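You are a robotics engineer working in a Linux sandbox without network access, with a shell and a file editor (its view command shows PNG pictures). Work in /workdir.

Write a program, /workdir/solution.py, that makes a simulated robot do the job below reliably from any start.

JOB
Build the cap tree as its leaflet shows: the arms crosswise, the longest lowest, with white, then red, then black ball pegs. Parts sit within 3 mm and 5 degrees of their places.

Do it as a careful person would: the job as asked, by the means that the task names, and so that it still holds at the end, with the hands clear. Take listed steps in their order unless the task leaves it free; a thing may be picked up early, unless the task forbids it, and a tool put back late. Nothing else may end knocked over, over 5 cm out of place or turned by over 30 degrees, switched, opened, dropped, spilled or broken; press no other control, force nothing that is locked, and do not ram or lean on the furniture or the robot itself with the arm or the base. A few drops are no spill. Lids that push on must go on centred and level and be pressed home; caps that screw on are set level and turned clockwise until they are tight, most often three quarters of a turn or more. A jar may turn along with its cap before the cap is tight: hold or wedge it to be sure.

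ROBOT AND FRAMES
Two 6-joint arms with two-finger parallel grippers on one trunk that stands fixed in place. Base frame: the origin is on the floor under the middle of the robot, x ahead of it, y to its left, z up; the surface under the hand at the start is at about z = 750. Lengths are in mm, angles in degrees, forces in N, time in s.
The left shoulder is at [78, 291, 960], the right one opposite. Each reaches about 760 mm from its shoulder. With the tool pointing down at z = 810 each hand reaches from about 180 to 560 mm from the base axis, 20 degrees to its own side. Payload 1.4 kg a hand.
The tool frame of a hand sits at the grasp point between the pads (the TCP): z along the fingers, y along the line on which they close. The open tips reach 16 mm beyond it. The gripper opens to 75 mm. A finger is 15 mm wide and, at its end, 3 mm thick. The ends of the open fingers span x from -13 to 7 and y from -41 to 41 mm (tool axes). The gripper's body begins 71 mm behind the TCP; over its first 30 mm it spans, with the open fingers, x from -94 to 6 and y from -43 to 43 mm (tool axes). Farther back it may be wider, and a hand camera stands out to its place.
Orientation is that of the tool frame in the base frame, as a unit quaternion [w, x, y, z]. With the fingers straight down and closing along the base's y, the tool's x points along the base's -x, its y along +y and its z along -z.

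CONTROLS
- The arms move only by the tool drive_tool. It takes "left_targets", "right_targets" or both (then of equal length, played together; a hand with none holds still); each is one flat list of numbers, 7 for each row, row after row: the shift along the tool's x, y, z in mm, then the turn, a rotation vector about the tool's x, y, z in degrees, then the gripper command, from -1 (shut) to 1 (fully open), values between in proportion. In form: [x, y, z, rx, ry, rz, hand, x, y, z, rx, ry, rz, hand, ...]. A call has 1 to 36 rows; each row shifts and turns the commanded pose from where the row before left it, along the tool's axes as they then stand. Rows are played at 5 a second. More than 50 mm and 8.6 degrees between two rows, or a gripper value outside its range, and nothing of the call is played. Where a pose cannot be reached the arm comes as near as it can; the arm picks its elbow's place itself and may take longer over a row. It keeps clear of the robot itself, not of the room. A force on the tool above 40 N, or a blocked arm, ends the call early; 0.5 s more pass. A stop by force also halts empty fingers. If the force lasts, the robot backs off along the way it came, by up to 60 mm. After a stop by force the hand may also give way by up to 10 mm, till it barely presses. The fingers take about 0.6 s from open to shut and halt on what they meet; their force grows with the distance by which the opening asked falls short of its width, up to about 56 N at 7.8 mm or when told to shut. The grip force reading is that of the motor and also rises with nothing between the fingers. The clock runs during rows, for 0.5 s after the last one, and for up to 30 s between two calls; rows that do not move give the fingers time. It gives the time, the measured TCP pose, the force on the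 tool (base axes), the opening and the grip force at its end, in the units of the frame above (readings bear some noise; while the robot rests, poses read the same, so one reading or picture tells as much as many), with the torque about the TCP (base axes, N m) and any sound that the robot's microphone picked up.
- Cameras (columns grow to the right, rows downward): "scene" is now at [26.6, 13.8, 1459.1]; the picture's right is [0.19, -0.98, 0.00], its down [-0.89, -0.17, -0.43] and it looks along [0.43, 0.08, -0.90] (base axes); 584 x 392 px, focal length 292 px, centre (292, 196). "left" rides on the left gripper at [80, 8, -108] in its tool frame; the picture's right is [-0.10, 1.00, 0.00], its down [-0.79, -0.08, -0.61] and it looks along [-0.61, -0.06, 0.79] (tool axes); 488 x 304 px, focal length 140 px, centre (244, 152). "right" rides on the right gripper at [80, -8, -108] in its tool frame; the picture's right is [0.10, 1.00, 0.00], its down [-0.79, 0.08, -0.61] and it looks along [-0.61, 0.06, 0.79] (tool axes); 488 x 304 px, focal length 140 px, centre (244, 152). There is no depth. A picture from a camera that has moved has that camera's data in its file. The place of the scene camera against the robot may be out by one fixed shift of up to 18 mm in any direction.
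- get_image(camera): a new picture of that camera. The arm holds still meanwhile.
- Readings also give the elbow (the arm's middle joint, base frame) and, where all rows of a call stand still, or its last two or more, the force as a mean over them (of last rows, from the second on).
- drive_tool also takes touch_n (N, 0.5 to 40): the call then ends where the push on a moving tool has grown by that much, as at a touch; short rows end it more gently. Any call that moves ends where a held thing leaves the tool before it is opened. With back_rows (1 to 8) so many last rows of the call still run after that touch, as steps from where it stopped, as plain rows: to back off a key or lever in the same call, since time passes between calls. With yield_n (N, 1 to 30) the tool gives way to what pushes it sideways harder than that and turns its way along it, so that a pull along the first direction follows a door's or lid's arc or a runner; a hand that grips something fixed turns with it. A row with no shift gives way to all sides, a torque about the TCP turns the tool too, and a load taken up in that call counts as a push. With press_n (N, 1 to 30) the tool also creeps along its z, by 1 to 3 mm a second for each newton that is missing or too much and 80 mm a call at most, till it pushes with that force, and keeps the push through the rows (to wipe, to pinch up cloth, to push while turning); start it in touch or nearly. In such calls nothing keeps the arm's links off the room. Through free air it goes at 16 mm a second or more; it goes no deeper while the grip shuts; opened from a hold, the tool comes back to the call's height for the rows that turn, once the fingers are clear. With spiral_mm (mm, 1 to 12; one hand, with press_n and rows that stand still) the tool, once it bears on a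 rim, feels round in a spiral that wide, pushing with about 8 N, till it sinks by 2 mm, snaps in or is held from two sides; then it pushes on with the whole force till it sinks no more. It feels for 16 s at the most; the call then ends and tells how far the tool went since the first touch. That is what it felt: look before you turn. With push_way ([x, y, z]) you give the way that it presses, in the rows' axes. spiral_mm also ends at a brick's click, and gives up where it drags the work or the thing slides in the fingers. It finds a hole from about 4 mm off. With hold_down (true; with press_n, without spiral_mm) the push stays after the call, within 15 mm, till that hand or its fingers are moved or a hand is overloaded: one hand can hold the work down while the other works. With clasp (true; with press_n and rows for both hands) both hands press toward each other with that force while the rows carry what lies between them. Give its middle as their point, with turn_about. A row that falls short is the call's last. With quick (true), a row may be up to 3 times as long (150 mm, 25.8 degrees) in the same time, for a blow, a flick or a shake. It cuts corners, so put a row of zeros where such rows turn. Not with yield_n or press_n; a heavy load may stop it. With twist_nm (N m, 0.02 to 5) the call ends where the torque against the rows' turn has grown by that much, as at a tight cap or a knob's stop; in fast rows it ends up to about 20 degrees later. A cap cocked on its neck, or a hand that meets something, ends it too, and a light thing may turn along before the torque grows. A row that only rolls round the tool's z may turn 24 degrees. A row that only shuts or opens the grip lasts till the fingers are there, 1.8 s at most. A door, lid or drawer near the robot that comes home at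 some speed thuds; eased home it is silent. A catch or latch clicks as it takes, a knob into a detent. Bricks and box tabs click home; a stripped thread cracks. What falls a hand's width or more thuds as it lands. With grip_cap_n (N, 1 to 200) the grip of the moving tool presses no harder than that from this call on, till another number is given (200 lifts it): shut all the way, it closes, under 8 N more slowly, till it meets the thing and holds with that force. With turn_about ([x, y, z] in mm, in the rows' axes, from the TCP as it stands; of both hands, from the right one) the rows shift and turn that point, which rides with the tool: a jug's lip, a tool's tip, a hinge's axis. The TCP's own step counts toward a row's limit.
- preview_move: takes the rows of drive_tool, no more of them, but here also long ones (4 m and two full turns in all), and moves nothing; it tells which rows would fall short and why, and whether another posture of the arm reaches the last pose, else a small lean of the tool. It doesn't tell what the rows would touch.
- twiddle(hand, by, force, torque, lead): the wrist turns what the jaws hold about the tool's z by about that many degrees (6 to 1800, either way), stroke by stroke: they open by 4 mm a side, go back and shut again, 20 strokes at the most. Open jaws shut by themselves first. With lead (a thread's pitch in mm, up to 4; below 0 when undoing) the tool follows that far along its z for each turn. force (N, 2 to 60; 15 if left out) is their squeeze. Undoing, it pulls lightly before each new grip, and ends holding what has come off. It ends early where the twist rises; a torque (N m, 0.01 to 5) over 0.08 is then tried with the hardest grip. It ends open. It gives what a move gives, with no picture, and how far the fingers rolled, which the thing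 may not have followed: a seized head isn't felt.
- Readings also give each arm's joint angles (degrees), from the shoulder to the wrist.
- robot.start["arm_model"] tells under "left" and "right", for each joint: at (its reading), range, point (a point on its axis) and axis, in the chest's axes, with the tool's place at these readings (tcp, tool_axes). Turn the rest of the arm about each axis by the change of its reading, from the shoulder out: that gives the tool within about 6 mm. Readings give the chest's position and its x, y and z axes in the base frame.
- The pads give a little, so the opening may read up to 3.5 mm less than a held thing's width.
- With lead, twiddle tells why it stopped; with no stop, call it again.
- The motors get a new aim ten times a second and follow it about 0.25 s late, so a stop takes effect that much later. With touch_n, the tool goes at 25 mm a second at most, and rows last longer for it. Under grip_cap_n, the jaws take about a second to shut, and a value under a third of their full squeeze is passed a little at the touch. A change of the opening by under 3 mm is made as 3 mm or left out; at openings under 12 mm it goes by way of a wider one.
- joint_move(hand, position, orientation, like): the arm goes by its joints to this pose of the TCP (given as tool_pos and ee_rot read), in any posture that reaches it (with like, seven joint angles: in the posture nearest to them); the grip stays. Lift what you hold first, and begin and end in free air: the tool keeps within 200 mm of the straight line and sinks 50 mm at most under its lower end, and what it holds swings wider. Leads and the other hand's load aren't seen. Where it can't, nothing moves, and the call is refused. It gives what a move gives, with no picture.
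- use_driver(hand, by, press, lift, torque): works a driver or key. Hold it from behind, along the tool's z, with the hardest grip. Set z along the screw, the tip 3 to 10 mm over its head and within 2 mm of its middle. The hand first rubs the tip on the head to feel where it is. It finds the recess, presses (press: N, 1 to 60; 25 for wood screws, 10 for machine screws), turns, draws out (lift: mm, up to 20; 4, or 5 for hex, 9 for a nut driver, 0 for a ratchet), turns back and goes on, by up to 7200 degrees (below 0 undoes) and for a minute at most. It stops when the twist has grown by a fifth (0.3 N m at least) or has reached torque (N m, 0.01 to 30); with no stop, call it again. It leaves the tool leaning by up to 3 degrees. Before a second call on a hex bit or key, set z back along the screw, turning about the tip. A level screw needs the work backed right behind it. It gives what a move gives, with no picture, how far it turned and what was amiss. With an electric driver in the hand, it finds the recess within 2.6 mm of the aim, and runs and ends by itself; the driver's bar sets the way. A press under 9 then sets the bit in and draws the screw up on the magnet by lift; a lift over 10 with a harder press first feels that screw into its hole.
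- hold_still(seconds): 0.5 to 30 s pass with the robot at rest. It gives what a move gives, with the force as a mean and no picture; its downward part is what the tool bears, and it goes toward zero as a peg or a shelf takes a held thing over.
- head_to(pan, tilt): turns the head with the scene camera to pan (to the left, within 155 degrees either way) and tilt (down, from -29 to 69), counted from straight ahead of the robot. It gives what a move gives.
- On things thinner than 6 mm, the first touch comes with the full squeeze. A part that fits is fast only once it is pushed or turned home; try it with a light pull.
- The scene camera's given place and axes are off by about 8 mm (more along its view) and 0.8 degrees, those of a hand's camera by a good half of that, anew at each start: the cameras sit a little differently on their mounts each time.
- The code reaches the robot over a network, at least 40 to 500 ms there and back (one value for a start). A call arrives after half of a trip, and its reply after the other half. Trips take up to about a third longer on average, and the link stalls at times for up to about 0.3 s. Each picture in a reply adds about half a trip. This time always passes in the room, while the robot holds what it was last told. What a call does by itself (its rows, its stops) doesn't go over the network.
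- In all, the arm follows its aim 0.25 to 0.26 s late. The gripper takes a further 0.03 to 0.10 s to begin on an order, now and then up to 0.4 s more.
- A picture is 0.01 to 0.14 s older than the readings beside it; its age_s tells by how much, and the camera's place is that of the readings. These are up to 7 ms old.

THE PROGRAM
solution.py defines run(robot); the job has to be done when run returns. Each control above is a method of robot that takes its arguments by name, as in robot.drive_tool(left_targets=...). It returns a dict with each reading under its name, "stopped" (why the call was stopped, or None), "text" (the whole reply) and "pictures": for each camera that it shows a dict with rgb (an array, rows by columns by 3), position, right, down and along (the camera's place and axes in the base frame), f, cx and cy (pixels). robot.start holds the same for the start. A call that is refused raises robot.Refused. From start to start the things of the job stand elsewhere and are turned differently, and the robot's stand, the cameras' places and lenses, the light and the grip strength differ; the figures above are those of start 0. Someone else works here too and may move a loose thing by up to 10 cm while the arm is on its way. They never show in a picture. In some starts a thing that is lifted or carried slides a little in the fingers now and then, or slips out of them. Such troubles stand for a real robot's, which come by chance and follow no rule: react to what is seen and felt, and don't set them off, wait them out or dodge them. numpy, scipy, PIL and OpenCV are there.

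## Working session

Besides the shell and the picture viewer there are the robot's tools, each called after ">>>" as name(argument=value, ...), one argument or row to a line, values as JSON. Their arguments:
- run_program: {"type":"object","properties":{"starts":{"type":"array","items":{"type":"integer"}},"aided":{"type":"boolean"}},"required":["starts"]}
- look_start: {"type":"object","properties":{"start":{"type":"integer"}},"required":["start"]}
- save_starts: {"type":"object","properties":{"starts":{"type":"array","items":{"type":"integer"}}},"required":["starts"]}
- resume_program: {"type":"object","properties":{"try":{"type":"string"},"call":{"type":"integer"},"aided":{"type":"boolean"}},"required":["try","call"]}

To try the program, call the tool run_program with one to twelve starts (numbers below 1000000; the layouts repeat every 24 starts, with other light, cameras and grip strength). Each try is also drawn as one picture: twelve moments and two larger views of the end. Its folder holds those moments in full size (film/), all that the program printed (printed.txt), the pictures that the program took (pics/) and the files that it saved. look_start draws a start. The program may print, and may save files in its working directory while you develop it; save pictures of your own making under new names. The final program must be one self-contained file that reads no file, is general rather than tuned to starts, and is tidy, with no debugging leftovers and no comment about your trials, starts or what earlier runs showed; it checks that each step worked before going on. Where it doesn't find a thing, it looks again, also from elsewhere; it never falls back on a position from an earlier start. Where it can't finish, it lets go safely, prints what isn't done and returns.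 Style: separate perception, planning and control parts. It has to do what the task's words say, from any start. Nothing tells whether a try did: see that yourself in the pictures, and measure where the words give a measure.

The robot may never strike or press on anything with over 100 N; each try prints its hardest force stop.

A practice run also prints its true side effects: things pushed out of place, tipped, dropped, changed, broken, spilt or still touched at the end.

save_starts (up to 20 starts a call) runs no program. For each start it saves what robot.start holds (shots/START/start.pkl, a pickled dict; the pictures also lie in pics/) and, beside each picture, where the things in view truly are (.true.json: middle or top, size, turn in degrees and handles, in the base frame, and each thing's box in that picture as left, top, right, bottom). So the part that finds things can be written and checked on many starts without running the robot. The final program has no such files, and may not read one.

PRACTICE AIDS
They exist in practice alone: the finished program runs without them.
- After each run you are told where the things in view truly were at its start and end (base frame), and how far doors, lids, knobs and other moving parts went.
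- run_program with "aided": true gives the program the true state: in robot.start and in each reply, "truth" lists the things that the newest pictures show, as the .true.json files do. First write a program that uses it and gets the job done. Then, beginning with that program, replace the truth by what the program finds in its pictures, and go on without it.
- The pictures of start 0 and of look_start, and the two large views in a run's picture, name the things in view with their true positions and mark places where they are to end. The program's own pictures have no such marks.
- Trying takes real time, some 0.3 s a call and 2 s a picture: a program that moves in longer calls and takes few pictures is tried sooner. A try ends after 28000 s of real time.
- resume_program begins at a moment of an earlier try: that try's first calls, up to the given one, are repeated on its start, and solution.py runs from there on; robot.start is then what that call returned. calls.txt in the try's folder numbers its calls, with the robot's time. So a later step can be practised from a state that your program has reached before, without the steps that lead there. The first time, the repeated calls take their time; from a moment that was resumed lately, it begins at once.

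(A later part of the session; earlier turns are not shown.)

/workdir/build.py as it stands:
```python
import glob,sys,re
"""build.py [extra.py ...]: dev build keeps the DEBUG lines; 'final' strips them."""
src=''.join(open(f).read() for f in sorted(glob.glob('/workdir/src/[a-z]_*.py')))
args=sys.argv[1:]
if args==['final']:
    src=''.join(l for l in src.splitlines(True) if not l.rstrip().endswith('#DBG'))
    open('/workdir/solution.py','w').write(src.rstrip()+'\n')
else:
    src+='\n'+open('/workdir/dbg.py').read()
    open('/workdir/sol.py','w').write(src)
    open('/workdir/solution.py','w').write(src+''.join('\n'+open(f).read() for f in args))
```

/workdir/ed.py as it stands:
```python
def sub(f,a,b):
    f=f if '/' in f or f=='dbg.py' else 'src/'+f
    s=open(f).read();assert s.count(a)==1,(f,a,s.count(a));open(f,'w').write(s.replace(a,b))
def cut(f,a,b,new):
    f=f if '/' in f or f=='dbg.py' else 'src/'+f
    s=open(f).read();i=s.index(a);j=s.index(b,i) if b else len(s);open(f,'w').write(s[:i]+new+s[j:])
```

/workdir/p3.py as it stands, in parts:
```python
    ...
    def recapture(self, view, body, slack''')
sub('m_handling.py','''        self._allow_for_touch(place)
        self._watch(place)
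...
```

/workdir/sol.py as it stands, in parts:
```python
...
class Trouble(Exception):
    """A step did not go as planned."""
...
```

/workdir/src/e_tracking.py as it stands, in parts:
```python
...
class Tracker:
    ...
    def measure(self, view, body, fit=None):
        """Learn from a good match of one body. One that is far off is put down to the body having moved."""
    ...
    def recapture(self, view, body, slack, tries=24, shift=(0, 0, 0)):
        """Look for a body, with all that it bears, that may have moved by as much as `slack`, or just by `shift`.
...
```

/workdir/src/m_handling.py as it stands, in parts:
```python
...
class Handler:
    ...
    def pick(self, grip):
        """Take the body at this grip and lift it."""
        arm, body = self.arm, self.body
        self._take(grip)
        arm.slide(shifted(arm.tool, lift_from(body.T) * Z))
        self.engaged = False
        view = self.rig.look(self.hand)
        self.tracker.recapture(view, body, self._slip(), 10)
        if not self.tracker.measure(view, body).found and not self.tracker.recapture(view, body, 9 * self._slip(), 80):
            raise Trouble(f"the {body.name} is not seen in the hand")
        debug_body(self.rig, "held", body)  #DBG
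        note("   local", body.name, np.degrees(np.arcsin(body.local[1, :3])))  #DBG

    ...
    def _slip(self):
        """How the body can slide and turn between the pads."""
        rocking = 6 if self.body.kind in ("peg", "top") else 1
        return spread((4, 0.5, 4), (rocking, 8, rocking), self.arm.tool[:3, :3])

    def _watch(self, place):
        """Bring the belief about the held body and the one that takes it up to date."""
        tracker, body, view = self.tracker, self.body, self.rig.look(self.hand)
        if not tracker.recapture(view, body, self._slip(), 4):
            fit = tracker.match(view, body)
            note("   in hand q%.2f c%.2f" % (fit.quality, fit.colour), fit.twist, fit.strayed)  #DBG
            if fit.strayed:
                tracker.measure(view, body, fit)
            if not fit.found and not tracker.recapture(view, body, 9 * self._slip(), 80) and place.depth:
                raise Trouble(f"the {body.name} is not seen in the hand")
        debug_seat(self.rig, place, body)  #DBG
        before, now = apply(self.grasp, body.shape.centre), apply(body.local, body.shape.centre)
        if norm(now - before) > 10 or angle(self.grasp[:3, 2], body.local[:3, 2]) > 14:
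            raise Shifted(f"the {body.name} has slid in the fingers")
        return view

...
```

```bash
cd /workdir && python3 - <<'E'
from ed import *
sub('m_handling.py','''        if not self.tracker.measure(view, body).found and not self.tracker.recapture(view, body, 9 * self._slip(), 80):
            raise Trouble(f"the {body.name} is not seen in the hand")
''','''        self._check_load(view, self.tracker.measure(view, body))
''')
sub('m_handling.py','''            if not fit.found and not tracker.recapture(view, body, 9 * self._slip(), 80) and place.depth:
                raise Trouble(f"the {body.name} is not seen in the hand")
''','''            self._check_load(view, fit, place.depth > 0)
''')
sub('m_handling.py','''    def _watch(self, place):''','''    def _check_load(self, view, fit, needed=True):
        """A held body that should be in sight but does not match is looked for farther off."""
        if fit.size > 7 and not fit.found:
            if not self.tracker.recapture(view, self.body, 9 * self._slip(), 80) and needed:
                raise Trouble(f"the {self.body.name} is not seen in the hand")

    def _watch(self, place):''')
E
python3 build.py; sed -n 175,448p src/h_plans.py
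```

```text
        """The twist from this place's pose T to the body, for the nearest of the body's equal poses."""
        gaps = [gap_between(equal, body.T, T[:3, 3]) for equal in T @ turns(SYMMETRY[body.kind])]
        gap = min(gaps, key=lambda g: norm(g[3:]))
        if body.kind == "peg":
            gap[3:] = rotvec(turn_onto(T[:3, 2], body.axis))
        return gap


def tree_places(foot, heading):
    """The tree's places in the leaflet's order."""
    places, post = [], None

    def add(name, local, bearer):
        places.append(Place(name, foot, local, DEPTH[name.split()[-1]], bearer))
        return places[-1]

    for level, (arm, peg, cap) in enumerate(LEVELS):
        T = pose(rot((heading + 90 * level) * Z), (90 + 86 * level) * Z)
        crossbar = add(arm, T, post)
        post = add(cap, T @ pose(p=ARM_THICK * Z), post)
        for end in (1, -1):
            add(peg, T @ pose(p=[end * (ARM_LENGTH[arm] / 2 - HOLE_INSET), 0, ARM_THICK - PIN_LENGTH]), crossbar)
    return places


class Move:
    """One hand takes the body at `grip`, one of `grips`, and sets it at `place`, turned by `turn` (own frame).

    Without a turn, the hand pushes it there.
    """

    def __init__(self, cost, body=None, hand=None, grip=None, grips=None, place=None, turn=None):
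        self.cost, self.body, self.hand, self.grip, self.grips = cost, body, hand, grip, grips
        self.place, self.turn = place, turn


class Planner:
    """Chooses hands and grips for one body, among the other bodies as they stand."""

    def __init__(self, belief, space, bodies, body, grips=None):
        self.belief, self.space, self.body, self.others = belief, space, body, [b for b in bodies if b is not body]
        self.grips, self.turns = grips or GRIPS[body.name], turns(SYMMETRY[body.kind])
        self.rooms = {hand: Room(belief, space, self.others, hand, self.grips.opening) for hand in SIDE}
        rough = not grips and ROUGH_GRIPS.get(body.name)
        self.rough = rough and Planner(belief, space, bodies, body, rough)

    def access(self, hand, T, rise, wanted):
        """Cost (grip, turn) of having the hand on the body at pose T, for the `wanted` grips.

        It counts the joints' margin and the room around the hand (there, backed off, and risen),
        whether the hand's camera has the body in sight, and earlier trouble in such a posture.
        """
        cost = np.full((len(self.grips.poses), len(self.turns)), np.inf)
        at = (T @ self.turns)[None] @ self.grips.poses[wanted, None]
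        stations = np.repeat(at[:, :, None], 3, 2)
        stations[:, :, 1, :3, 3] += self.grips.retreat(at, T)
        stations[:, :, 2, 2, 3] += rise
        q = self.belief.joints_for(hand, stations)
        margin, least = joint_margin(q).min(-1), 1.2 if self.body.parent in SIDE else 3
        some = np.where(margin > least, (np.maximum(22 - margin, 0) / 12) ** 2, np.inf)
        reached = np.isfinite(some)
        if reached.any():
            room = self.rooms[hand]
            clear = room.clearance(q[reached].reshape(-1, 6)).reshape(-1, 3)
            some[reached] += (np.maximum(9 - clear.min(1), 0) / 4) ** 2 + np.clip(25 - clear[:, 1], 0, 25) / 30
            some[reached] += self.space.aversion(hand, at[reached])
            eyes = place_points(stations[reached][:, :2].reshape(-1, 4, 4), CAMERA_PLACE[None])[:, 0]
            some[reached] += 1.5 * room.cover(apply(T, self.body.shape.centre), eyes).reshape(-1, 2).sum(1)
        cost[wanted] = some
        return cost

    def take(self, hand, T=None, wanted=slice(None)):
        if T is None and self.body.parent in SIDE:
            return np.where((np.arange(len(self.turns)) == 0) & (hand == self.body.parent), 0, np.inf)[None]
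        T = self.body.T if T is None else T
        return self.access(hand, T, lift_from(T), wanted)

    def least_take(self, T=None):
        """The cost of the easiest way to take the body, with a rough grip if need be."""
        cost = min((self.take(hand, T).min(1) + self.grips.hold).min() for hand in SIDE)
        return min(cost, 1 + self.rough.least_take(T)) if self.rough and cost > 3 else cost

    def put(self, hand, place, wanted=slice(None)):
        """Like `take`, for setting the body down; with the grips' own costs."""
        skin = apply(place.T, self.body.shape.skin)
        own = self.grips.hold + self.grips.seat * (place.depth > 0) + 2 * max(18 - TRUNK.distance(skin).min(), 0)
        loose = [b for b in self.others if b.parent is None and b.kind not in ("board", "foot")]
        if any(norm(b.centre - place.T[:3, 3]) < 250 and b.distance(skin).min() < 3 for b in loose):
            own = own + HOPELESS
        return self.access(hand, place.T, place.depth + HOVER, wanted) + own[:, None]

    def _join(self, hand, take, put, place):
        """The cheapest move for these costs at both ends."""
        total = take.min(1) + put.min(1)
        j = total.argmin()
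        first, last = self.turns[take[j].argmin()], self.turns[put[j].argmin()]
        return Move(total[j], self.body, hand, first @ self.grips.poses[j], self.grips, place, last @ inv(first))

    def direct(self, place):
        """The cheapest way to bring the body to the place in one grip."""
        takes = {hand: self.take(hand) for hand in SIDE}
        return cheapest(self._join(hand, take, self.put(hand, place, take.min(1) < HOPELESS), place)
                        for hand, take in takes.items())

    def stops(self):
        """Free places where the body can wait: holes of the rack, then spots on the board and the table."""
        body, room, rng = self.body, self.rooms["left"], np.random.default_rng(0)
        board, lying = room.board, BLOBS[body.kind][3]
        if body.kind == "peg":
            holes = [Place(body.name, board, pose(p=[x, y, 10]), PIN_LENGTH) for x, y in RACK_HOLES]
            yield from (hole for hole in holes if room.distance(apply(hole.T, [body.shape.centre]))[0] > 32)
        here = inv(board.T) @ body.T
        for k in range(4000):
            heading, spot = rng.integers(24) * 15, rng.uniform([-140, -480], [120, 400])
            if body.kind == "arm" and k % 3 == 0:
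                heading = np.degrees(np.arctan2(here[1, 0], here[0, 0])) + rng.normal(0, 8)
                spot = rng.normal(here[:2, 3], 70)
            R = rot(heading * Z) @ rot(lying * (body.kind == "peg" or rng.random() < 0.4) * Y)
            shadow = (body.shape.skin - body.shape.centre) @ R.T + [*spot, 0]
            outside = board.shape.distance(at_level(shadow[:, :2], 4.0))
            on_board = (outside < -3).mean() > (0.8 if body.kind == "arm" else 0.999)
            on_rack = (board.shape.distance(at_level(shadow[:, :2], 22.0)) < 13).any()
            if not on_rack and (on_board or outside.min() > 10) and shadow[:, 0].min() > -170:
                middle = (shadow - body.shape.skin @ R.T)[0, :2]
                height = 8 * on_board - (np.vstack(body.shape.hulls) @ R.T)[:, 2].min()
                place = Place(body.name, board, pose(R, [*middle, height]))
                if room.distance(apply(place.T, body.shape.skin)).min() > (16 if on_board else 45):
                    yield place

    def detour(self, place, limit, later, leeway=5.0):
        """The best move to a stop from which the body can reach the place, there as planner `later` finds it.

        Only grips within `leeway` of the least cost are tried, and the more stops the larger it is.
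        """
        best = Move(limit)
        takes, puts = {hand: self.take(hand) for hand in SIDE}, {hand: later.put(hand, place) for hand in SIDE}
        least = min(take.min() for take in takes.values()), min(put.min() for put in puts.values())
        for stop in islice(self.stops(), int(leeway * (8 if self.body.kind == "peg" else 32))):
            spare = min(best.cost - DETOUR_COST - sum(least), leeway)
            if spare < 0.7:
                break
            second = min((later.take(hand, stop.T, put.min(1) < least[1] + spare).min(1) + put.min(1)).min()
                         for hand, put in puts.items())
            if second < least[1] + spare:
                first = cheapest(self._join(hand, take, self.put(hand, stop, take.min(1) < least[0] + spare), stop)
                                 for hand, take in takes.items())
                first.cost += DETOUR_COST + second + 0.5 * (stop.depth == 0)
                best = cheapest([best, first])
        return best

    def fetch(self, place, limit, later=None):
        """Like `detour`. If that does badly: with rough grips, more widely, or to a stop that will do for now."""
        best = Move(limit)
        for leeway, then, extra in ((5, later or self, 0), (5, self, DETOUR_COST + 1), (15, later or self, 0)):
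            for planner in filter(None, (self, self.rough)):
                if best.cost > DETOUR_COST + (1 if planner is self and leeway == 5 else 6) + extra:
                    move = planner.detour(place, best.cost - extra, then, leeway)
                    move.cost += extra
                    best = cheapest([best, move]) if move.body else best
        return best

    def set_down(self):
        """The easiest move of a held body to any free spot on the ground, or to just above one."""
        spots, best = [stop for stop in islice(self.stops(), 200) if not stop.depth], Move(HOPELESS)
        for rise in (0, 5, 10, 18):
            move = cheapest(self.direct(Place(s.name, s.support, shifted(s.local, rise * Z))) for s in spots)
            move.cost += rise
            best = cheapest([best, move])
            if best.cost < rise + 6:
                break
        return best

    def shove(self):
        """The best push along an arm's length, to where a grip reaches it."""
        body, board, moves = self.body, self.rooms["left"].board, []
        pusher = Planner(self.belief, self.space, self.others, body, pushing_grips(body.name))
        for k, turn in enumerate(self.turns):
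            for length in range(30, 101, 10):
                T = body.T @ pose(p=length * turn[:3, 0])
                skin, stop = apply(T, body.shape.skin), Place(body.name, board, inv(board.T) @ T)
                room = min(self.rooms["left"].distance(skin).min(), board.distance(skin + 5 * Z).min() + 4)
                if room < 4 or apply(inv(board.T), skin)[:, 0].min() < -200:
                    break
                for hand in SIDE:
                    cost = (pusher.take(hand) + pusher.take(hand, T))[:, k] + pusher.grips.hold + length / 50
                    if cost.min() < HOPELESS:
                        grip = turn @ pusher.grips.poses[cost.argmin()]
                        total = cost.min() + self.least_take(T) + 2 * DETOUR_COST
                        moves.append(Move(total, body, hand, grip, pusher.grips, stop))
        return cheapest(moves)

    def bring(self, place):
        """The next move toward the place: all the way, or to a stop if that gives a better grip."""
        direct = self.direct(place)
        best = cheapest([direct, self.fetch(place, direct.cost - 1)])
        if self.body.kind == "arm" and best.cost > 11:
            best = cheapest([best, self.shove(), self.rough.direct(place)])
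        return best


def cheapest(moves):
    moves = [move for move in moves if move.body and move.cost < HOPELESS]
    return min(moves, key=lambda move: move.cost, default=Move(HOPELESS))


class Rehearsal:
    """The rest of the build thought through: which part goes where, and which must be fetched early."""

    def __init__(self, belief, space, places):
        self.belief, self.space, self.places = belief, space, [place for place in places if not place.part]
        self.bodies = [places[0].support if body.kind == "foot" else body for body in belief.bodies]
        self.parts, self.early, self.costs = {}, [], {}
        for name in sorted({place.name for place in self.places}, key=lambda name: (name != "block", name)):
            self._assign(name)
        for place in self.places:
            if self.costs[place] > DETOUR_COST + 3 and self.early:
                self.costs[place] = min(self.costs[place], self._rate(self.parts[place], place)[0])
        self.cost = sum(self.costs.values())

    def planner(self, body, place):
        """A planner for the body among the things as they will stand when the place's turn has come."""
        done = self.places[:self.places.index(place)]
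        staying = {"board", "foot"} | {p.name for p in self.places if p not in done and p is not place}
        gone = [self.parts.get(p) for p in done] + self.early
        bodies = [b for b in self.bodies if b not in gone and (b.parent or b.name in staying)]
        ghosts = [Body(p.name, p.T) for p in done]
        for ghost in ghosts:
            ghost.parent = place.support
        return Planner(self.belief, self.space, bodies + ghosts, body)

    def _rate(self, body, place):
        """The cost of bringing the body to the place in its turn, and whether to fetch it early for that."""
        then = self.planner(body, place)
        takes, puts = [then.take(hand) for hand in SIDE], [then.put(hand, place) for hand in SIDE]
        by_stop = DETOUR_COST + 1 + np.min(puts)
        cost = min(HOPELESS, *((take.min(1) + put.min(1)).min() for take, put in zip(takes, puts)))
        if cost > by_stop:
            cost = min(cost, by_stop + then.least_take())
        if cost > by_stop + 1.5:
            now = Planner(self.belief, self.space, [b for b in self.bodies if b not in self.early], body)
            early = by_stop + 1 + now.least_take()
            if early < cost:
                return early, True
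        return cost, False

    def _assign(self, name):
        places = [place for place in self.places if place.name == name]
        parts = [body for body in self.belief.of_kind(name) if body.parent is None]
        rated = {(body, place): self._rate(body, place) for body in parts for place in places}
        pairings = [list(zip(order, places)) for order in permutations(parts)]
        for body, place in min(pairings, key=lambda pairs: sum(rated[pair][0] for pair in pairs)):
            self.parts[place], self.costs[place] = body, rated[body, place][0]
            self.early += [body] * rated[body, place][1]


def plan_tree(belief, space, foot):
    """The easier of the two ways round in which the tree can stand on this foot."""
    return min((Rehearsal(belief, space, tree_places(foot, heading)) for heading in (0, 90)), key=lambda r: r.cost)


def better_stand(belief, space, plan):
    """A short move of a far foot toward the robot that makes the plan much easier, if there is one."""
    foot, board = plan.places[0].support, belief.of_kind("board")[0]
    planner, best, least = Planner(belief, space, belief.bodies, foot), Move(HOPELESS), plan.cost - FOOT_GAIN
    for yaw in (0, FOOT_TURN, -FOOT_TURN):
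        T = shifted(turned(foot.T, yaw, foot.centre), -FOOT_SHIFT * X)
        skin = apply(T, foot.shape.skin)
        room = min(planner.rooms["left"].distance(skin).min(), board.distance(skin + 10 * Z).min())
        if foot.centre[0] > FAR_FOOT and room > 6:
            move = planner.direct(Place(foot.name, board, inv(board.T) @ T))
            cost = move.cost + plan_tree(belief, space, Body(foot.name, T)).cost
            if move.body and cost < least:
                best, least = move, cost
    return best
```

```bash
cd /workdir && export OMP_NUM_THREADS=1 && cp -r src old/src_ctx13 2>/dev/null; python3 build.py final && python3 lint.py solution.py x; wc -l solution.py; grep -n -i -E "dbg|debug|pickle|open\(|truth|start [0-9]|run 0|trial" solution.py | head -30
```

```text
attr? room.min 1658
attr? room.argmax 2567
attr? (share * place).sum 668
unused ['__init__', 'run']
long []
2883 solution.py
711:                self._open((hand, name), covariance)
713:        self._open(("scene", "mount"), spread(13, 1.0))
717:    def _open(self, key, covariance):
725:        self._open(body, np.zeros((6, 6)))
```

```bash
cd /workdir && cat build.py && wc -l src/*.py && sed -n 1,60p solution.py
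```

```text
import glob,sys,re
"""build.py [extra.py ...]: dev build keeps the DEBUG lines; 'final' strips them."""
src=''.join(open(f).read() for f in sorted(glob.glob('/workdir/src/[a-z]_*.py')))
args=sys.argv[1:]
if args==['final']:
    src=''.join(l for l in src.splitlines(True) if not l.rstrip().endswith('#DBG'))
    open('/workdir/solution.py','w').write(src.rstrip()+'\n')
else:
    src+='\n'+open('/workdir/dbg.py').read()
    open('/workdir/sol.py','w').write(src)
    open('/workdir/solution.py','w').write(src+''.join('\n'+open(f).read() for f in args))
   303 src/a_geometry.py
   115 src/b_robot.py
   261 src/c_vision.py
   181 src/d_belief.py
   259 src/e_tracking.py
   272 src/f_search.py
   209 src/g_room.py
   448 src/h_plans.py
   140 src/j_arms.py
    68 src/k_rig.py
   159 src/l_scout.py
   336 src/m_handling.py
   173 src/n_job.py
  2924 total
"""Build the cap tree with two arms.

Parts of the program: geometry and robot model, perception, planning, control, the job.
Lengths are in mm, angles in degrees; a pose is a 4 x 4 matrix in the base frame.
"""
from collections import Counter
from itertools import islice, permutations, product

import cv2
import numpy as np
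from scipy.ndimage import distance_transform_edt, map_coordinates
from scipy.sparse.csgraph import dijkstra
from scipy.spatial.transform import Rotation

# =============================================================================
# Geometry
# =============================================================================

X, Y, Z = np.eye(3)
norm = np.linalg.norm


def unit(v):
    return v / max(norm(v), 1e-9)


def pose(R=np.eye(3), p=(0, 0, 0)):
    T = np.eye(4)
    T[:3, :3], T[:3, 3] = R, p
    return T


def inv(T):
    return pose(T[:3, :3].T, -T[:3, :3].T @ T[:3, 3])


def apply(T, points):
    return np.asarray(points, float) @ T[:3, :3].T + T[:3, 3]


def poses(R, p):
    """Poses (..., 4, 4) from rotations (..., 3, 3) and places (..., 3)."""
    T = np.zeros(np.shape(R)[:-2] + (4, 4))
    T[..., :3, :3], T[..., :3, 3], T[..., 3, 3] = R, p, 1
    return T


def place_points(T, points):
    """Points (m, 3) carried to each of the poses (n, 4, 4)."""
    return points @ T[:, :3, :3].transpose(0, 2, 1) + T[:, None, :3, 3]


def shifted(T, d):
    return pose(T[:3, :3], T[:3, 3] + d)


def turned(T, yaw, pivot):
    """The pose turned about the upright through the pivot."""
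    return twist(np.r_[0, 0, 0, yaw * Z], pivot) @ T
```

>>> run_program(
  starts=[102,103,104,105,106,107,108,109,110,111],
  aided=false,
)

```text
start 102: the program ran to its end; ended at 1102 s after 664 calls; force stops 0; side effects: none; picture: runs/030_start102/film.png
truly, at the start (base frame, mm): tree foot middle [485.0, 20.0, 819.0], turned -90.0 degrees; long arm middle [465.0, 230.0, 765.0], turned 0.0 degrees; ball peg middle [610.0, -185.0, 788.0], turned 15.0 degrees; ball peg middle [412.0, -220.0, 790.0], turned -90.0 degrees; trunk block middle [614.0, 32.0, 810.0], turned -173.0 degrees; medium arm middle [465.0, 295.0, 765.0], turned 0.0 degrees; ball peg middle [512.0, -297.0, 780.0], turned 52.0 degrees; ball peg middle [548.0, -202.0, 788.0], turned -174.0 degrees; trunk block middle [530.0, -141.0, 810.0], turned -100.0 degrees; short arm middle [465.0, 165.0, 765.0], turned 0.0 degrees; ball peg middle [399.0, -272.0, 788.0], turned -94.0 degrees; ball peg middle [295.0, -308.0, 780.0], turned -3.0 degrees; tree top middle [569.0, -330.0, 772.0], turned -22.0 degrees; box lid middle [613.0, 508.0, 850.0], turned -88.0 degrees; baseball cap middle [622.0, 514.0, 799.0], its own corners [[473.0, 580.0, 765.0], [483.0, 430.0, 763.0], [693.0, 438.0, 765.0], [750.0, 607.0, 812.0]], 68% lying open; baseball cap middle [619.0, 514.0, 796.0], its own corners [[483.0, 586.0, 756.0], [489.0, 432.0, 756.0], [697.0, 453.0, 764.0], [698.0, 589.0, 766.0]], 70% lying open
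truly, at the end (base frame, mm): tree foot middle [447.0, 28.0, 819.0], turned -110.0 degrees; long arm middle [447.0, 28.0, 855.0], turned -110.0 degrees; ball peg middle [396.0, -107.0, 879.0], turned 125.0 degrees; ball peg middle [497.0, 163.0, 879.0], turned -131.0 degrees; trunk block middle [447.0, 28.0, 1000.0], turned -110.0 degrees; medium arm middle [447.0, 28.0, 941.0], turned -20.0 degrees; ball peg middle [553.0, -12.0, 965.0], turned 40.0 degrees; ball peg middle [340.0, 68.0, 965.0], turned 167.0 degrees; trunk block middle [447.0, 28.0, 914.0], turned -111.0 degrees; short arm middle [447.0, 28.0, 1027.0], turned 70.0 degrees; ball peg middle [418.0, -51.0, 1051.0], turned -21.0 degrees; ball peg middle [476.0, 107.0, 1051.0], turned -1.0 degrees; tree top middle [447.0, 28.0, 1072.0], turned 159.0 degrees; cap brush middle [557.0, -429.0, 766.0], turned -60.0 degrees; box lid middle [613.0, 508.0, 850.0], turned -88.0 degrees; baseball cap middle [622.0, 514.0, 799.0], its own corners [[473.0, 580.0, 765.0], [483.0, 430.0, 763.0], [693.0, 438.0, 765.0], [750.0, 607.0, 812.0]], 68% lying open
truly, parts that move: lint roller roll turns from 0 (shut) to 360 (open) degrees: 0 at the start, 0 to 0 on the way, 0 at the end
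Misplaced: something has been moved.
Trouble: the white peg does not sit right.
The cap tree is built.

start 103: the program ran to its end; ended at 224 s after 83 calls; force stops 0; side effects: tree arm long is still touched; picture: runs/030_start103/film.png
truly, at the start (base frame, mm): tree foot middle [486.0, 59.0, 819.0], turned -61.0 degrees; long arm middle [515.0, 280.0, 765.0], turned 0.0 degrees; ball peg middle [471.0, -207.0, 788.0], turned -93.0 degrees; ball peg middle [549.0, -251.0, 780.0], turned 62.0 degrees; trunk block middle [689.0, -54.0, 810.0], turned -148.0 degrees; medium arm middle [515.0, 345.0, 765.0], turned 0.0 degrees; ball peg middle [534.0, -95.0, 790.0], turned -90.0 degrees; ball peg middle [409.0, -206.0, 788.0], turned -76.0 degrees; trunk block middle [640.0, -130.0, 810.0], turned -90.0 degrees; short arm middle [515.0, 215.0, 765.0], turned 0.0 degrees; ball peg middle [534.0, -170.0, 790.0], turned -90.0 degrees; ball peg middle [347.0, -251.0, 780.0], turned 121.0 degrees; tree top middle [646.0, -223.0, 796.0], turned -2.0 degrees; cap tree board middle [515.0, 70.0, 761.0], turned -90.0 degrees; lint roller roll middle [622.0, -557.0, 776.0], turned to 0.0 degrees (shut 0.0, open 360.0); cap brush middle [609.0, -378.0, 766.0], turned -62.0 degrees
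truly, at the end (base frame, mm): tree foot middle [498.0, -60.0, 819.0], turned -60.0 degrees; long arm middle [286.0, -424.0, 941.0], turned 20.0 degrees; ball peg middle [527.0, -428.0, 766.0], turned -102.0 degrees; ball peg middle [521.0, -377.0, 766.0], turned -140.0 degrees; trunk block middle [701.0, -121.0, 810.0], turned -146.0 degrees; medium arm middle [514.0, 272.0, 765.0], turned 2.0 degrees; ball peg middle [547.0, -167.0, 790.0], turned -88.0 degrees; ball peg middle [430.0, -447.0, 766.0], turned -117.0 degrees; trunk block middle [654.0, -199.0, 810.0], turned -88.0 degrees; short arm middle [518.0, 142.0, 765.0], turned 2.0 degrees; ball peg middle [550.0, -242.0, 790.0], turned -88.0 degrees; ball peg middle [372.0, -465.0, 766.0], turned 158.0 degrees; tree top middle [663.0, -292.0, 796.0], turned 0.0 degrees; cap brush middle [609.0, -379.0, 766.0], turned -62.0 degrees; lint roller roll middle [622.0, -557.0, 776.0], turned to 0.0 degrees (shut 0.0, open 360.0); lint roller middle [615.0, -608.0, 776.0], turned 82.0 degrees
truly, parts that move: lint roller roll turns from 0 (shut) to 360 (open) degrees: 0 at the start, 0 to 0 on the way, 0 at the end
Trouble: the long arm does not sit right.
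Trouble: the right hand met something.
Trouble: the right hand met something.
Trouble: no place to set the long arm down.
Trouble: no place to set the long arm down.
Trouble: no place to set the long arm down.
Trouble: no place to set the long arm down.
Trouble: no place to set the long arm down.
Trouble: no place to set the long arm down.
Trouble: no place to set the long arm down.
Trouble: no place to set the long arm down.
Trouble: no place to set the long arm down.
Trouble: no place to set the long arm down.
Trouble: no place to set the long arm down.
Trouble: no place to set the long arm down.
Trouble: no place to set the long arm down.
Trouble: no place to set the long arm down.
Trouble: no place to set the long arm down.
Trouble: no place to set the long arm down.
Trouble: no place to set the long arm down.
Trouble: no place to set the long arm down.
Trouble: no place to set the long arm down.
Trouble: no place to set the long arm down.
Trouble: no place to set the long arm down.
Trouble: the right arm met something on its way.
Not done: long arm, block, white peg, white peg, medium arm, block, red peg, red peg, short arm, top, black peg, black peg.

start 104: the program ran to its end; ended at 1073 s after 599 calls; force stops 0; side effects: none; picture: runs/030_start104/film.png
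truly, at the start (base frame, mm): tree foot middle [347.0, 15.0, 819.0], turned 77.0 degrees; long arm middle [365.0, 230.0, 765.0], turned 0.0 degrees; ball peg middle [240.0, -145.0, 790.0], turned -90.0 degrees; ball peg middle [384.0, -279.0, 788.0], turned 12.0 degrees; trunk block middle [536.0, 65.0, 810.0], turned 107.0 degrees; medium arm middle [365.0, 295.0, 765.0], turned 0.0 degrees; ball peg middle [438.0, -208.0, 788.0], turned 94.0 degrees; ball peg middle [283.0, -298.0, 780.0], turned -164.0 degrees; trunk block middle [227.0, -283.0, 810.0], turned 90.0 degrees; short arm middle [365.0, 165.0, 765.0], turned 0.0 degrees; ball peg middle [384.0, -220.0, 790.0], turned -90.0 degrees; ball peg middle [312.0, -145.0, 790.0], turned -90.0 degrees; tree top middle [520.0, -196.0, 796.0], turned -80.0 degrees; cap tree board middle [365.0, 20.0, 761.0], turned -90.0 degrees; cap brush middle [459.0, -428.0, 766.0], turned -62.0 degrees
truly, at the end (base frame, mm): tree foot middle [347.0, 15.0, 819.0], turned 77.0 degrees; long arm middle [347.0, 16.0, 855.0], turned -13.0 degrees; ball peg middle [488.0, -16.0, 879.0], turned -153.0 degrees; ball peg middle [207.0, 47.0, 879.0], turned -178.0 degrees; trunk block middle [347.0, 15.0, 1000.0], turned 168.0 degrees; medium arm middle [347.0, 15.0, 941.0], turned 78.0 degrees; ball peg middle [322.0, -96.0, 965.0], turned 145.0 degrees; ball peg middle [371.0, 127.0, 965.0], turned -68.0 degrees; trunk block middle [347.0, 15.0, 914.0], turned -12.0 degrees; short arm middle [347.0, 15.0, 1027.0], turned 168.0 degrees; ball peg middle [265.0, 33.0, 1051.0], turned 4.0 degrees; ball peg middle [428.0, -4.0, 1051.0], turned -97.0 degrees; tree top middle [347.0, 15.0, 1072.0], turned -13.0 degrees; box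 lid middle [513.0, 508.0, 850.0], turned -88.0 degrees; cap brush middle [459.0, -428.0, 766.0], turned -62.0 degrees; baseball cap middle [522.0, 514.0, 799.0], its own corners [[373.0, 580.0, 765.0], [383.0, 430.0, 763.0], [593.0, 438.0, 765.0], [650.0, 607.0, 812.0]], 68% lying open
truly, parts that move: lint roller roll turns from 0 (shut) to 360 (open) degrees: 0 at the start, 0 to 0 on the way, 0 at the end
Misplaced: the medium arm slipped out of the fingers.
The cap tree is built.

start 105: the program ran to its end; ended at 940 s after 560 calls; force stops 0; side effects: none; picture: runs/030_start105/film.png
truly, at the start (base frame, mm): tree foot middle [325.0, 141.0, 819.0], turned 171.0 degrees; long arm middle [370.0, 380.0, 765.0], turned -1.0 degrees; ball peg middle [236.0, 8.0, 790.0], turned -91.0 degrees; ball peg middle [202.0, -128.0, 788.0], turned 45.0 degrees; trunk block middle [475.0, 27.0, 810.0], turned 109.0 degrees; medium arm middle [371.0, 445.0, 765.0], turned -1.0 degrees; ball peg middle [307.0, -127.0, 788.0], turned -171.0 degrees; ball peg middle [385.0, -137.0, 788.0], turned 167.0 degrees; trunk block middle [450.0, -47.0, 810.0], turned 72.0 degrees; short arm middle [368.0, 315.0, 765.0], turned -1.0 degrees; ball peg middle [378.0, -70.0, 790.0], turned -91.0 degrees; ball peg middle [308.0, 6.0, 790.0], turned -91.0 degrees; tree top middle [463.0, -116.0, 796.0], turned 80.0 degrees; cap tree board middle [365.0, 170.0, 761.0], turned -91.0 degrees; lint roller roll middle [472.0, -457.0, 776.0], turned to 0.0 degrees (shut 0.0, open 360.0); lint roller middle [465.0, -508.0, 776.0], turned 82.0 degrees
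truly, at the end (base frame, mm): tree foot middle [325.0, 141.0, 819.0], turned 171.0 degrees; long arm middle [325.0, 142.0, 855.0], turned -99.0 degrees; ball peg middle [302.0, 0.0, 879.0], turned -45.0 degrees; ball peg middle [348.0, 284.0, 879.0], turned 137.0 degrees; trunk block middle [325.0, 141.0, 914.0], turned 171.0 degrees; medium arm middle [325.0, 141.0, 941.0], turned -9.0 degrees; ball peg middle [437.0, 124.0, 965.0], turned -105.0 degrees; ball peg middle [212.0, 158.0, 965.0], turned -136.0 degrees; trunk block middle [325.0, 141.0, 1000.0], turned 82.0 degrees; short arm middle [325.0, 141.0, 1027.0], turned 81.0 degrees; ball peg middle [339.0, 224.0, 1051.0], turned -117.0 degrees; ball peg middle [312.0, 58.0, 1051.0], turned -46.0 degrees; tree top middle [325.0, 141.0, 1072.0], turned 82.0 degrees; lint roller roll middle [472.0, -457.0, 776.0], turned to 0.0 degrees (shut 0.0, open 360.0); lint roller middle [465.0, -508.0, 776.0], turned 82.0 degrees; cap brush middle [459.0, -278.0, 766.0], turned -62.0 degrees
truly, parts that move: lint roller roll turns from 0 (shut) to 360 (open) degrees: 0 at the start, 0 to 0 on the way, 0 at the end
Misplaced: the short arm slipped out of the fingers.
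The cap tree is built.

start 106: the program ran to its end; ended at 905 s after 588 calls; force stops 0; side effects: none; picture: runs/030_start106/film.png
truly, at the start (base frame, mm): tree foot middle [377.0, -58.0, 819.0], turned 3.0 degrees; long arm middle [418.0, 172.0, 765.0], turned 0.0 degrees; ball peg middle [246.0, -246.0, 788.0], turned -123.0 degrees; ball peg middle [361.0, -278.0, 790.0], turned -90.0 degrees; trunk block middle [573.0, 67.0, 810.0], turned -130.0 degrees; medium arm middle [337.0, 277.0, 764.0], turned -169.0 degrees; ball peg middle [434.0, -204.0, 790.0], turned -90.0 degrees; ball peg middle [298.0, -313.0, 788.0], turned -119.0 degrees; trunk block middle [358.0, -335.0, 810.0], turned -17.0 degrees; short arm middle [417.0, 107.0, 765.0], turned 0.0 degrees; ball peg middle [233.0, -314.0, 780.0], turned -102.0 degrees; ball peg middle [588.0, -456.0, 766.0], turned -130.0 degrees; tree top middle [549.0, -275.0, 796.0], turned -172.0 degrees; box lid middle [563.0, 458.0, 850.0], turned -88.0 degrees; baseball cap middle [572.0, 464.0, 799.0], its own corners [[423.0, 530.0, 765.0], [433.0, 380.0, 763.0], [643.0, 388.0, 765.0], [700.0, 557.0, 812.0]], 68% lying open; baseball cap middle [594.0, 455.0, 824.0], its own corners [[465.0, 534.0, 788.0], [465.0, 391.0, 777.0], [673.0, 380.0, 810.0], [670.0, 516.0, 832.0]], 71% lying open
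truly, at the end (base frame, mm): tree foot middle [375.0, -60.0, 819.0], turned 6.0 degrees; long arm middle [375.0, -60.0, 855.0], turned 6.0 degrees; ball peg middle [519.0, -45.0, 879.0], turned 180.0 degrees; ball peg middle [233.0, -76.0, 879.0], turned -36.0 degrees; trunk block middle [376.0, -60.0, 914.0], turned -174.0 degrees; medium arm middle [376.0, -60.0, 941.0], turned 96.0 degrees; ball peg middle [387.0, -174.0, 965.0], turned 172.0 degrees; ball peg middle [365.0, 53.0, 965.0], turned -21.0 degrees; trunk block middle [376.0, -60.0, 1000.0], turned 5.0 degrees; short arm middle [376.0, -60.0, 1027.0], turned 6.0 degrees; ball peg middle [292.0, -69.0, 1051.0], turned 15.0 degrees; ball peg middle [459.0, -52.0, 1051.0], turned 44.0 degrees; tree top middle [376.0, -60.0, 1072.0], turned -174.0 degrees; box lid middle [563.0, 458.0, 850.0], turned -88.0 degrees; baseball cap middle [572.0, 464.0, 799.0], its own corners [[423.0, 530.0, 765.0], [433.0, 380.0, 763.0], [643.0, 388.0, 765.0], [700.0, 557.0, 812.0]], 68% lying open; baseball cap middle [594.0, 455.0, 824.0], its own corners [[465.0, 534.0, 788.0], [465.0, 391.0, 777.0], [673.0, 380.0, 810.0], [670.0, 516.0, 832.0]], 71% lying open
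truly, parts that move: lint roller roll turns from 0 (shut) to 360 (open) degrees: 0 at the start, 0 to 0 on the way, 0 at the end
Shifted: the long arm lies otherwise than thought.
Misplaced: the long arm slipped out of the fingers.
Trouble: the left hand met something.
The cap tree is built.

start 107: the program ran to its end; ended at 728 s after 510 calls; force stops 0; side effects: none; picture: runs/030_start107/film.png
truly, at the start (base frame, mm): tree foot middle [401.0, 50.0, 819.0], turned 162.0 degrees; long arm middle [515.0, 280.0, 765.0], turned 0.0 degrees; ball peg middle [389.0, -246.0, 780.0], turned -62.0 degrees; ball peg middle [462.0, -170.0, 790.0], turned -90.0 degrees; trunk block middle [657.0, -35.0, 810.0], turned 151.0 degrees; medium arm middle [515.0, 345.0, 765.0], turned 0.0 degrees; ball peg middle [534.0, -95.0, 790.0], turned -90.0 degrees; ball peg middle [578.0, -203.0, 788.0], turned -92.0 degrees; trunk block middle [608.0, -117.0, 810.0], turned -11.0 degrees; short arm middle [515.0, 215.0, 765.0], turned 0.0 degrees; ball peg middle [488.0, -238.0, 788.0], turned -12.0 degrees; ball peg middle [332.0, -158.0, 780.0], turned 27.0 degrees; tree top middle [659.0, -217.0, 796.0], turned -176.0 degrees; cap tree board middle [515.0, 70.0, 761.0], turned -90.0 degrees
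truly, at the end (base frame, mm): tree foot middle [400.0, 51.0, 819.0], turned 164.0 degrees; long arm middle [400.0, 51.0, 855.0], turned -107.0 degrees; ball peg middle [359.0, -87.0, 879.0], turned -65.0 degrees; ball peg middle [441.0, 189.0, 879.0], turned -131.0 degrees; trunk block middle [400.0, 51.0, 914.0], turned 164.0 degrees; medium arm middle [400.0, 51.0, 941.0], turned -17.0 degrees; ball peg middle [291.0, 83.0, 965.0], turned -57.0 degrees; ball peg middle [509.0, 18.0, 965.0], turned -114.0 degrees; trunk block middle [400.0, 51.0, 1000.0], turned 73.0 degrees; short arm middle [400.0, 51.0, 1027.0], turned 74.0 degrees; ball peg middle [377.0, -30.0, 1051.0], turned -52.0 degrees; ball peg middle [423.0, 132.0, 1051.0], turned 16.0 degrees; tree top middle [400.0, 51.0, 1072.0], turned -106.0 degrees; cap brush middle [609.0, -378.0, 766.0], turned -62.0 degrees
truly, parts that move: lint roller roll turns from 0 (shut) to 360 (open) degrees: 0 at the start, 0 to 0 on the way, 0 at the end
Shifted: the short arm sits badly in the hand.
Shifted: the short arm has slid in the fingers.
Shifted: the short arm has slid in the fingers.
Misplaced: the short arm did not stay where it was put.
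The cap tree is built.

start 108: the program ran to its end; ended at 980 s after 659 calls; force stops 0; side effects: none; picture: runs/030_start108/film.png
truly, at the start (base frame, mm): tree foot middle [474.0, 23.0, 819.0], turned -80.0 degrees; long arm middle [515.0, 265.0, 765.0], turned -2.0 degrees; ball peg middle [380.0, -106.0, 790.0], turned -92.0 degrees; ball peg middle [416.0, -236.0, 788.0], turned 0.0 degrees; trunk block middle [655.0, -11.0, 810.0], turned -143.0 degrees; medium arm middle [479.0, 355.0, 765.0], turned 17.0 degrees; ball peg middle [524.0, -110.0, 790.0], turned -92.0 degrees; ball peg middle [346.0, -222.0, 788.0], turned -130.0 degrees; trunk block middle [656.0, -133.0, 810.0], turned 150.0 degrees; short arm middle [513.0, 200.0, 765.0], turned -2.0 degrees; ball peg middle [558.0, -241.0, 788.0], turned -65.0 degrees; ball peg middle [481.0, -260.0, 770.0], turned 148.0 degrees; tree top middle [627.0, -223.0, 796.0], turned -92.0 degrees; cap tree board middle [509.0, 55.0, 761.0], turned -92.0 degrees
truly, at the end (base frame, mm): tree foot middle [434.0, 23.0, 819.0], turned -78.0 degrees; long arm middle [434.0, 23.0, 855.0], turned 12.0 degrees; ball peg middle [575.0, 54.0, 879.0], turned -103.0 degrees; ball peg middle [294.0, -8.0, 879.0], turned 52.0 degrees; trunk block middle [434.0, 23.0, 914.0], turned -168.0 degrees; medium arm middle [435.0, 23.0, 941.0], turned -78.0 degrees; ball peg middle [460.0, -88.0, 965.0], turned -152.0 degrees; ball peg middle [410.0, 134.0, 965.0], turned -159.0 degrees; trunk block middle [434.0, 23.0, 1000.0], turned -167.0 degrees; short arm middle [434.0, 23.0, 1027.0], turned 13.0 degrees; ball peg middle [352.0, 5.0, 1051.0], turned 4.0 degrees; ball peg middle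 [516.0, 41.0, 1051.0], turned 31.0 degrees; tree top middle [434.0, 23.0, 1072.0], turned -76.0 degrees; cap brush middle [609.0, -378.0, 766.0], turned -62.0 degrees
truly, parts that move: lint roller roll turns from 0 (shut) to 360 (open) degrees: 0 at the start, 0 to 0 on the way, 0 at the end
Trouble: the long arm sticks at the mouth of its seat.
Shifted: the black peg sits badly in the hand.
The cap tree is built.

start 109: the program ran to its end; ended at 855 s after 553 calls; force stops 0; side effects: none; picture: runs/030_start109/film.png
truly, at the start (base frame, mm): tree foot middle [404.0, 158.0, 819.0], turned -44.0 degrees; long arm middle [465.0, 380.0, 765.0], turned 0.0 degrees; ball peg middle [430.0, -158.0, 780.0], turned -127.0 degrees; ball peg middle [343.0, -137.0, 788.0], turned -156.0 degrees; trunk block middle [618.0, 253.0, 810.0], turned 36.0 degrees; medium arm middle [404.0, 444.0, 765.0], turned -2.0 degrees; ball peg middle [484.0, 5.0, 790.0], turned -90.0 degrees; ball peg middle [558.0, -227.0, 766.0], turned 38.0 degrees; trunk block middle [611.0, 7.0, 810.0], turned 167.0 degrees; short arm middle [465.0, 315.0, 765.0], turned 0.0 degrees; ball peg middle [484.0, -70.0, 790.0], turned -90.0 degrees; ball peg middle [412.0, 5.0, 790.0], turned -90.0 degrees; tree top middle [616.0, -102.0, 796.0], turned -44.0 degrees; cap tree board middle [465.0, 170.0, 761.0], turned -90.0 degrees; lint roller roll middle [572.0, -457.0, 776.0], turned to 0.0 degrees (shut 0.0, open 360.0); lint roller middle [565.0, -508.0, 776.0], turned 82.0 degrees
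truly, at the end (base frame, mm): tree foot middle [404.0, 158.0, 819.0], turned -44.0 degrees; long arm middle [404.0, 158.0, 855.0], turned -43.0 degrees; ball peg middle [299.0, 257.0, 879.0], turned -117.0 degrees; ball peg middle [509.0, 60.0, 879.0], turned -65.0 degrees; trunk block middle [404.0, 158.0, 914.0], turned 47.0 degrees; medium arm middle [404.0, 158.0, 941.0], turned 46.0 degrees; ball peg middle [483.0, 241.0, 965.0], turned 179.0 degrees; ball peg middle [326.0, 75.0, 965.0], turned 92.0 degrees; trunk block middle [404.0, 158.0, 1000.0], turned 137.0 degrees; short arm middle [404.0, 159.0, 1027.0], turned -43.0 degrees; ball peg middle [466.0, 102.0, 1051.0], turned -55.0 degrees; ball peg middle [342.0, 216.0, 1051.0], turned -141.0 degrees; tree top middle [404.0, 158.0, 1072.0], turned -43.0 degrees; lint roller middle [565.0, -508.0, 776.0], turned 82.0 degrees; lint roller roll middle [572.0, -457.0, 776.0], turned to 0.0 degrees (shut 0.0, open 360.0); cap tree board middle [465.0, 170.0, 761.0], turned -90.0 degrees
truly, parts that move: lint roller roll turns from 0 (shut) to 360 (open) degrees: 0 at the start, 0 to 0 on the way, 0 at the end
Misplaced: not found: red peg.
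Misplaced: not found: red peg.
Misplaced: the red peg is not where it was.
The cap tree is built.

start 110: the program ran to its end; ended at 906 s after 608 calls; force stops 0; side effects: none; picture: runs/030_start110/film.png
truly, at the start (base frame, mm): tree foot middle [519.0, 78.0, 819.0], turned 91.0 degrees; long arm middle [463.0, 285.0, 765.0], turned 1.0 degrees; ball peg middle [344.0, -92.0, 790.0], turned -89.0 degrees; ball peg middle [417.0, -166.0, 790.0], turned -89.0 degrees; trunk block middle [689.0, 109.0, 793.0], turned -95.0 degrees; medium arm middle [450.0, 378.0, 765.0], turned 13.0 degrees; ball peg middle [424.0, -241.0, 780.0], turned -48.0 degrees; ball peg middle [314.0, -224.0, 788.0], turned 30.0 degrees; trunk block middle [567.0, -104.0, 810.0], turned -53.0 degrees; short arm middle [464.0, 220.0, 765.0], turned 1.0 degrees; ball peg middle [513.0, -241.0, 780.0], turned 96.0 degrees; ball peg middle [416.0, -91.0, 790.0], turned -89.0 degrees; tree top middle [575.0, -276.0, 772.0], turned 62.0 degrees; box lid middle [613.0, 558.0, 850.0], turned -88.0 degrees; baseball cap middle [622.0, 564.0, 799.0], its own corners [[473.0, 630.0, 765.0], [483.0, 480.0, 763.0], [693.0, 488.0, 765.0], [750.0, 657.0, 812.0]], 68% lying open; baseball cap middle [619.0, 564.0, 796.0], its own corners [[483.0, 636.0, 756.0], [489.0, 482.0, 756.0], [697.0, 503.0, 764.0], [698.0, 638.0, 766.0]], 70% lying open
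truly, at the end (base frame, mm): tree foot middle [478.0, 88.0, 819.0], turned 116.0 degrees; long arm middle [478.0, 88.0, 855.0], turned -64.0 degrees; ball peg middle [415.0, 216.0, 879.0], turned -58.0 degrees; ball peg middle [543.0, -41.0, 879.0], turned -39.0 degrees; trunk block middle [478.0, 87.0, 1000.0], turned -154.0 degrees; medium arm middle [479.0, 87.0, 941.0], turned 26.0 degrees; ball peg middle [377.0, 37.0, 965.0], turned -8.0 degrees; ball peg middle [581.0, 137.0, 965.0], turned 93.0 degrees; trunk block middle [478.0, 87.0, 914.0], turned -64.0 degrees; short arm middle [478.0, 87.0, 1027.0], turned -64.0 degrees; ball peg middle [515.0, 12.0, 1051.0], turned -159.0 degrees; ball peg middle [441.0, 163.0, 1051.0], turned -74.0 degrees; tree top middle [478.0, 87.0, 1072.0], turned -154.0 degrees; cap brush middle [563.0, -389.0, 766.0], turned -69.0 degrees; lint roller roll middle [572.0, -557.0, 776.0], turned to 0.0 degrees (shut 0.0, open 360.0); box lid middle [613.0, 558.0, 850.0], turned -88.0 degrees
truly, parts that move: lint roller roll turns from 0 (shut) to 360 (open) degrees: 0 at the start, 0 to 0 on the way, 0 at the end
The cap tree is built.

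start 111: the program ran to its end; ended at 1131 s after 611 calls; force stops 0; side effects: none; picture: runs/030_start111/film.png
truly, at the start (base frame, mm): tree foot middle [435.0, 70.0, 819.0], turned -90.0 degrees; long arm middle [415.0, 280.0, 765.0], turned 0.0 degrees; ball peg middle [233.0, -233.0, 780.0], turned -97.0 degrees; ball peg middle [536.0, -162.0, 788.0], turned 2.0 degrees; trunk block middle [635.0, 84.0, 767.0], turned 143.0 degrees; medium arm middle [378.0, 358.0, 765.0], turned 178.0 degrees; ball peg middle [473.0, -125.0, 788.0], turned -141.0 degrees; ball peg middle [249.0, -141.0, 788.0], turned -62.0 degrees; trunk block middle [532.0, -106.0, 810.0], turned -178.0 degrees; short arm middle [415.0, 215.0, 765.0], turned 0.0 degrees; ball peg middle [344.0, -231.0, 788.0], turned -108.0 degrees; ball peg middle [438.0, -237.0, 788.0], turned -12.0 degrees; tree top middle [552.0, -280.0, 772.0], turned 69.0 degrees; cap tree board middle [415.0, 70.0, 761.0], turned -90.0 degrees; cap brush middle [509.0, -378.0, 766.0], turned -62.0 degrees
truly, at the end (base frame, mm): tree foot middle [435.0, 69.0, 819.0], turned -88.0 degrees; long arm middle [435.0, 69.0, 855.0], turned 2.0 degrees; ball peg middle [579.0, 74.0, 879.0], turned -47.0 degrees; ball peg middle [291.0, 64.0, 879.0], turned 72.0 degrees; trunk block middle [435.0, 69.0, 1000.0], turned 92.0 degrees; medium arm middle [435.0, 68.0, 941.0], turned 92.0 degrees; ball peg middle [439.0, -46.0, 965.0], turned -179.0 degrees; ball peg middle [431.0, 182.0, 965.0], turned 10.0 degrees; trunk block middle [435.0, 68.0, 914.0], turned -178.0 degrees; short arm middle [435.0, 69.0, 1027.0], turned 2.0 degrees; ball peg middle [518.0, 71.0, 1051.0], turned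 -83.0 degrees; ball peg middle [351.0, 66.0, 1051.0], turned 92.0 degrees; tree top middle [435.0, 68.0, 1072.0], turned -178.0 degrees; cap brush middle [509.0, -378.0, 766.0], turned -62.0 degrees; box lid middle [563.0, 558.0, 850.0], turned -88.0 degrees; lint roller roll middle [522.0, -557.0, 776.0], turned to 0.0 degrees (shut 0.0, open 360.0)
truly, parts that move: lint roller roll turns from 0 (shut) to 360 (open) degrees: 0 at the start, 0 to 0 on the way, 0 at the end
Shifted: the block sits badly in the hand.
Misplaced: the block did not stay where it was put.
Misplaced: the block slipped out of the fingers.
The cap tree is built.
```

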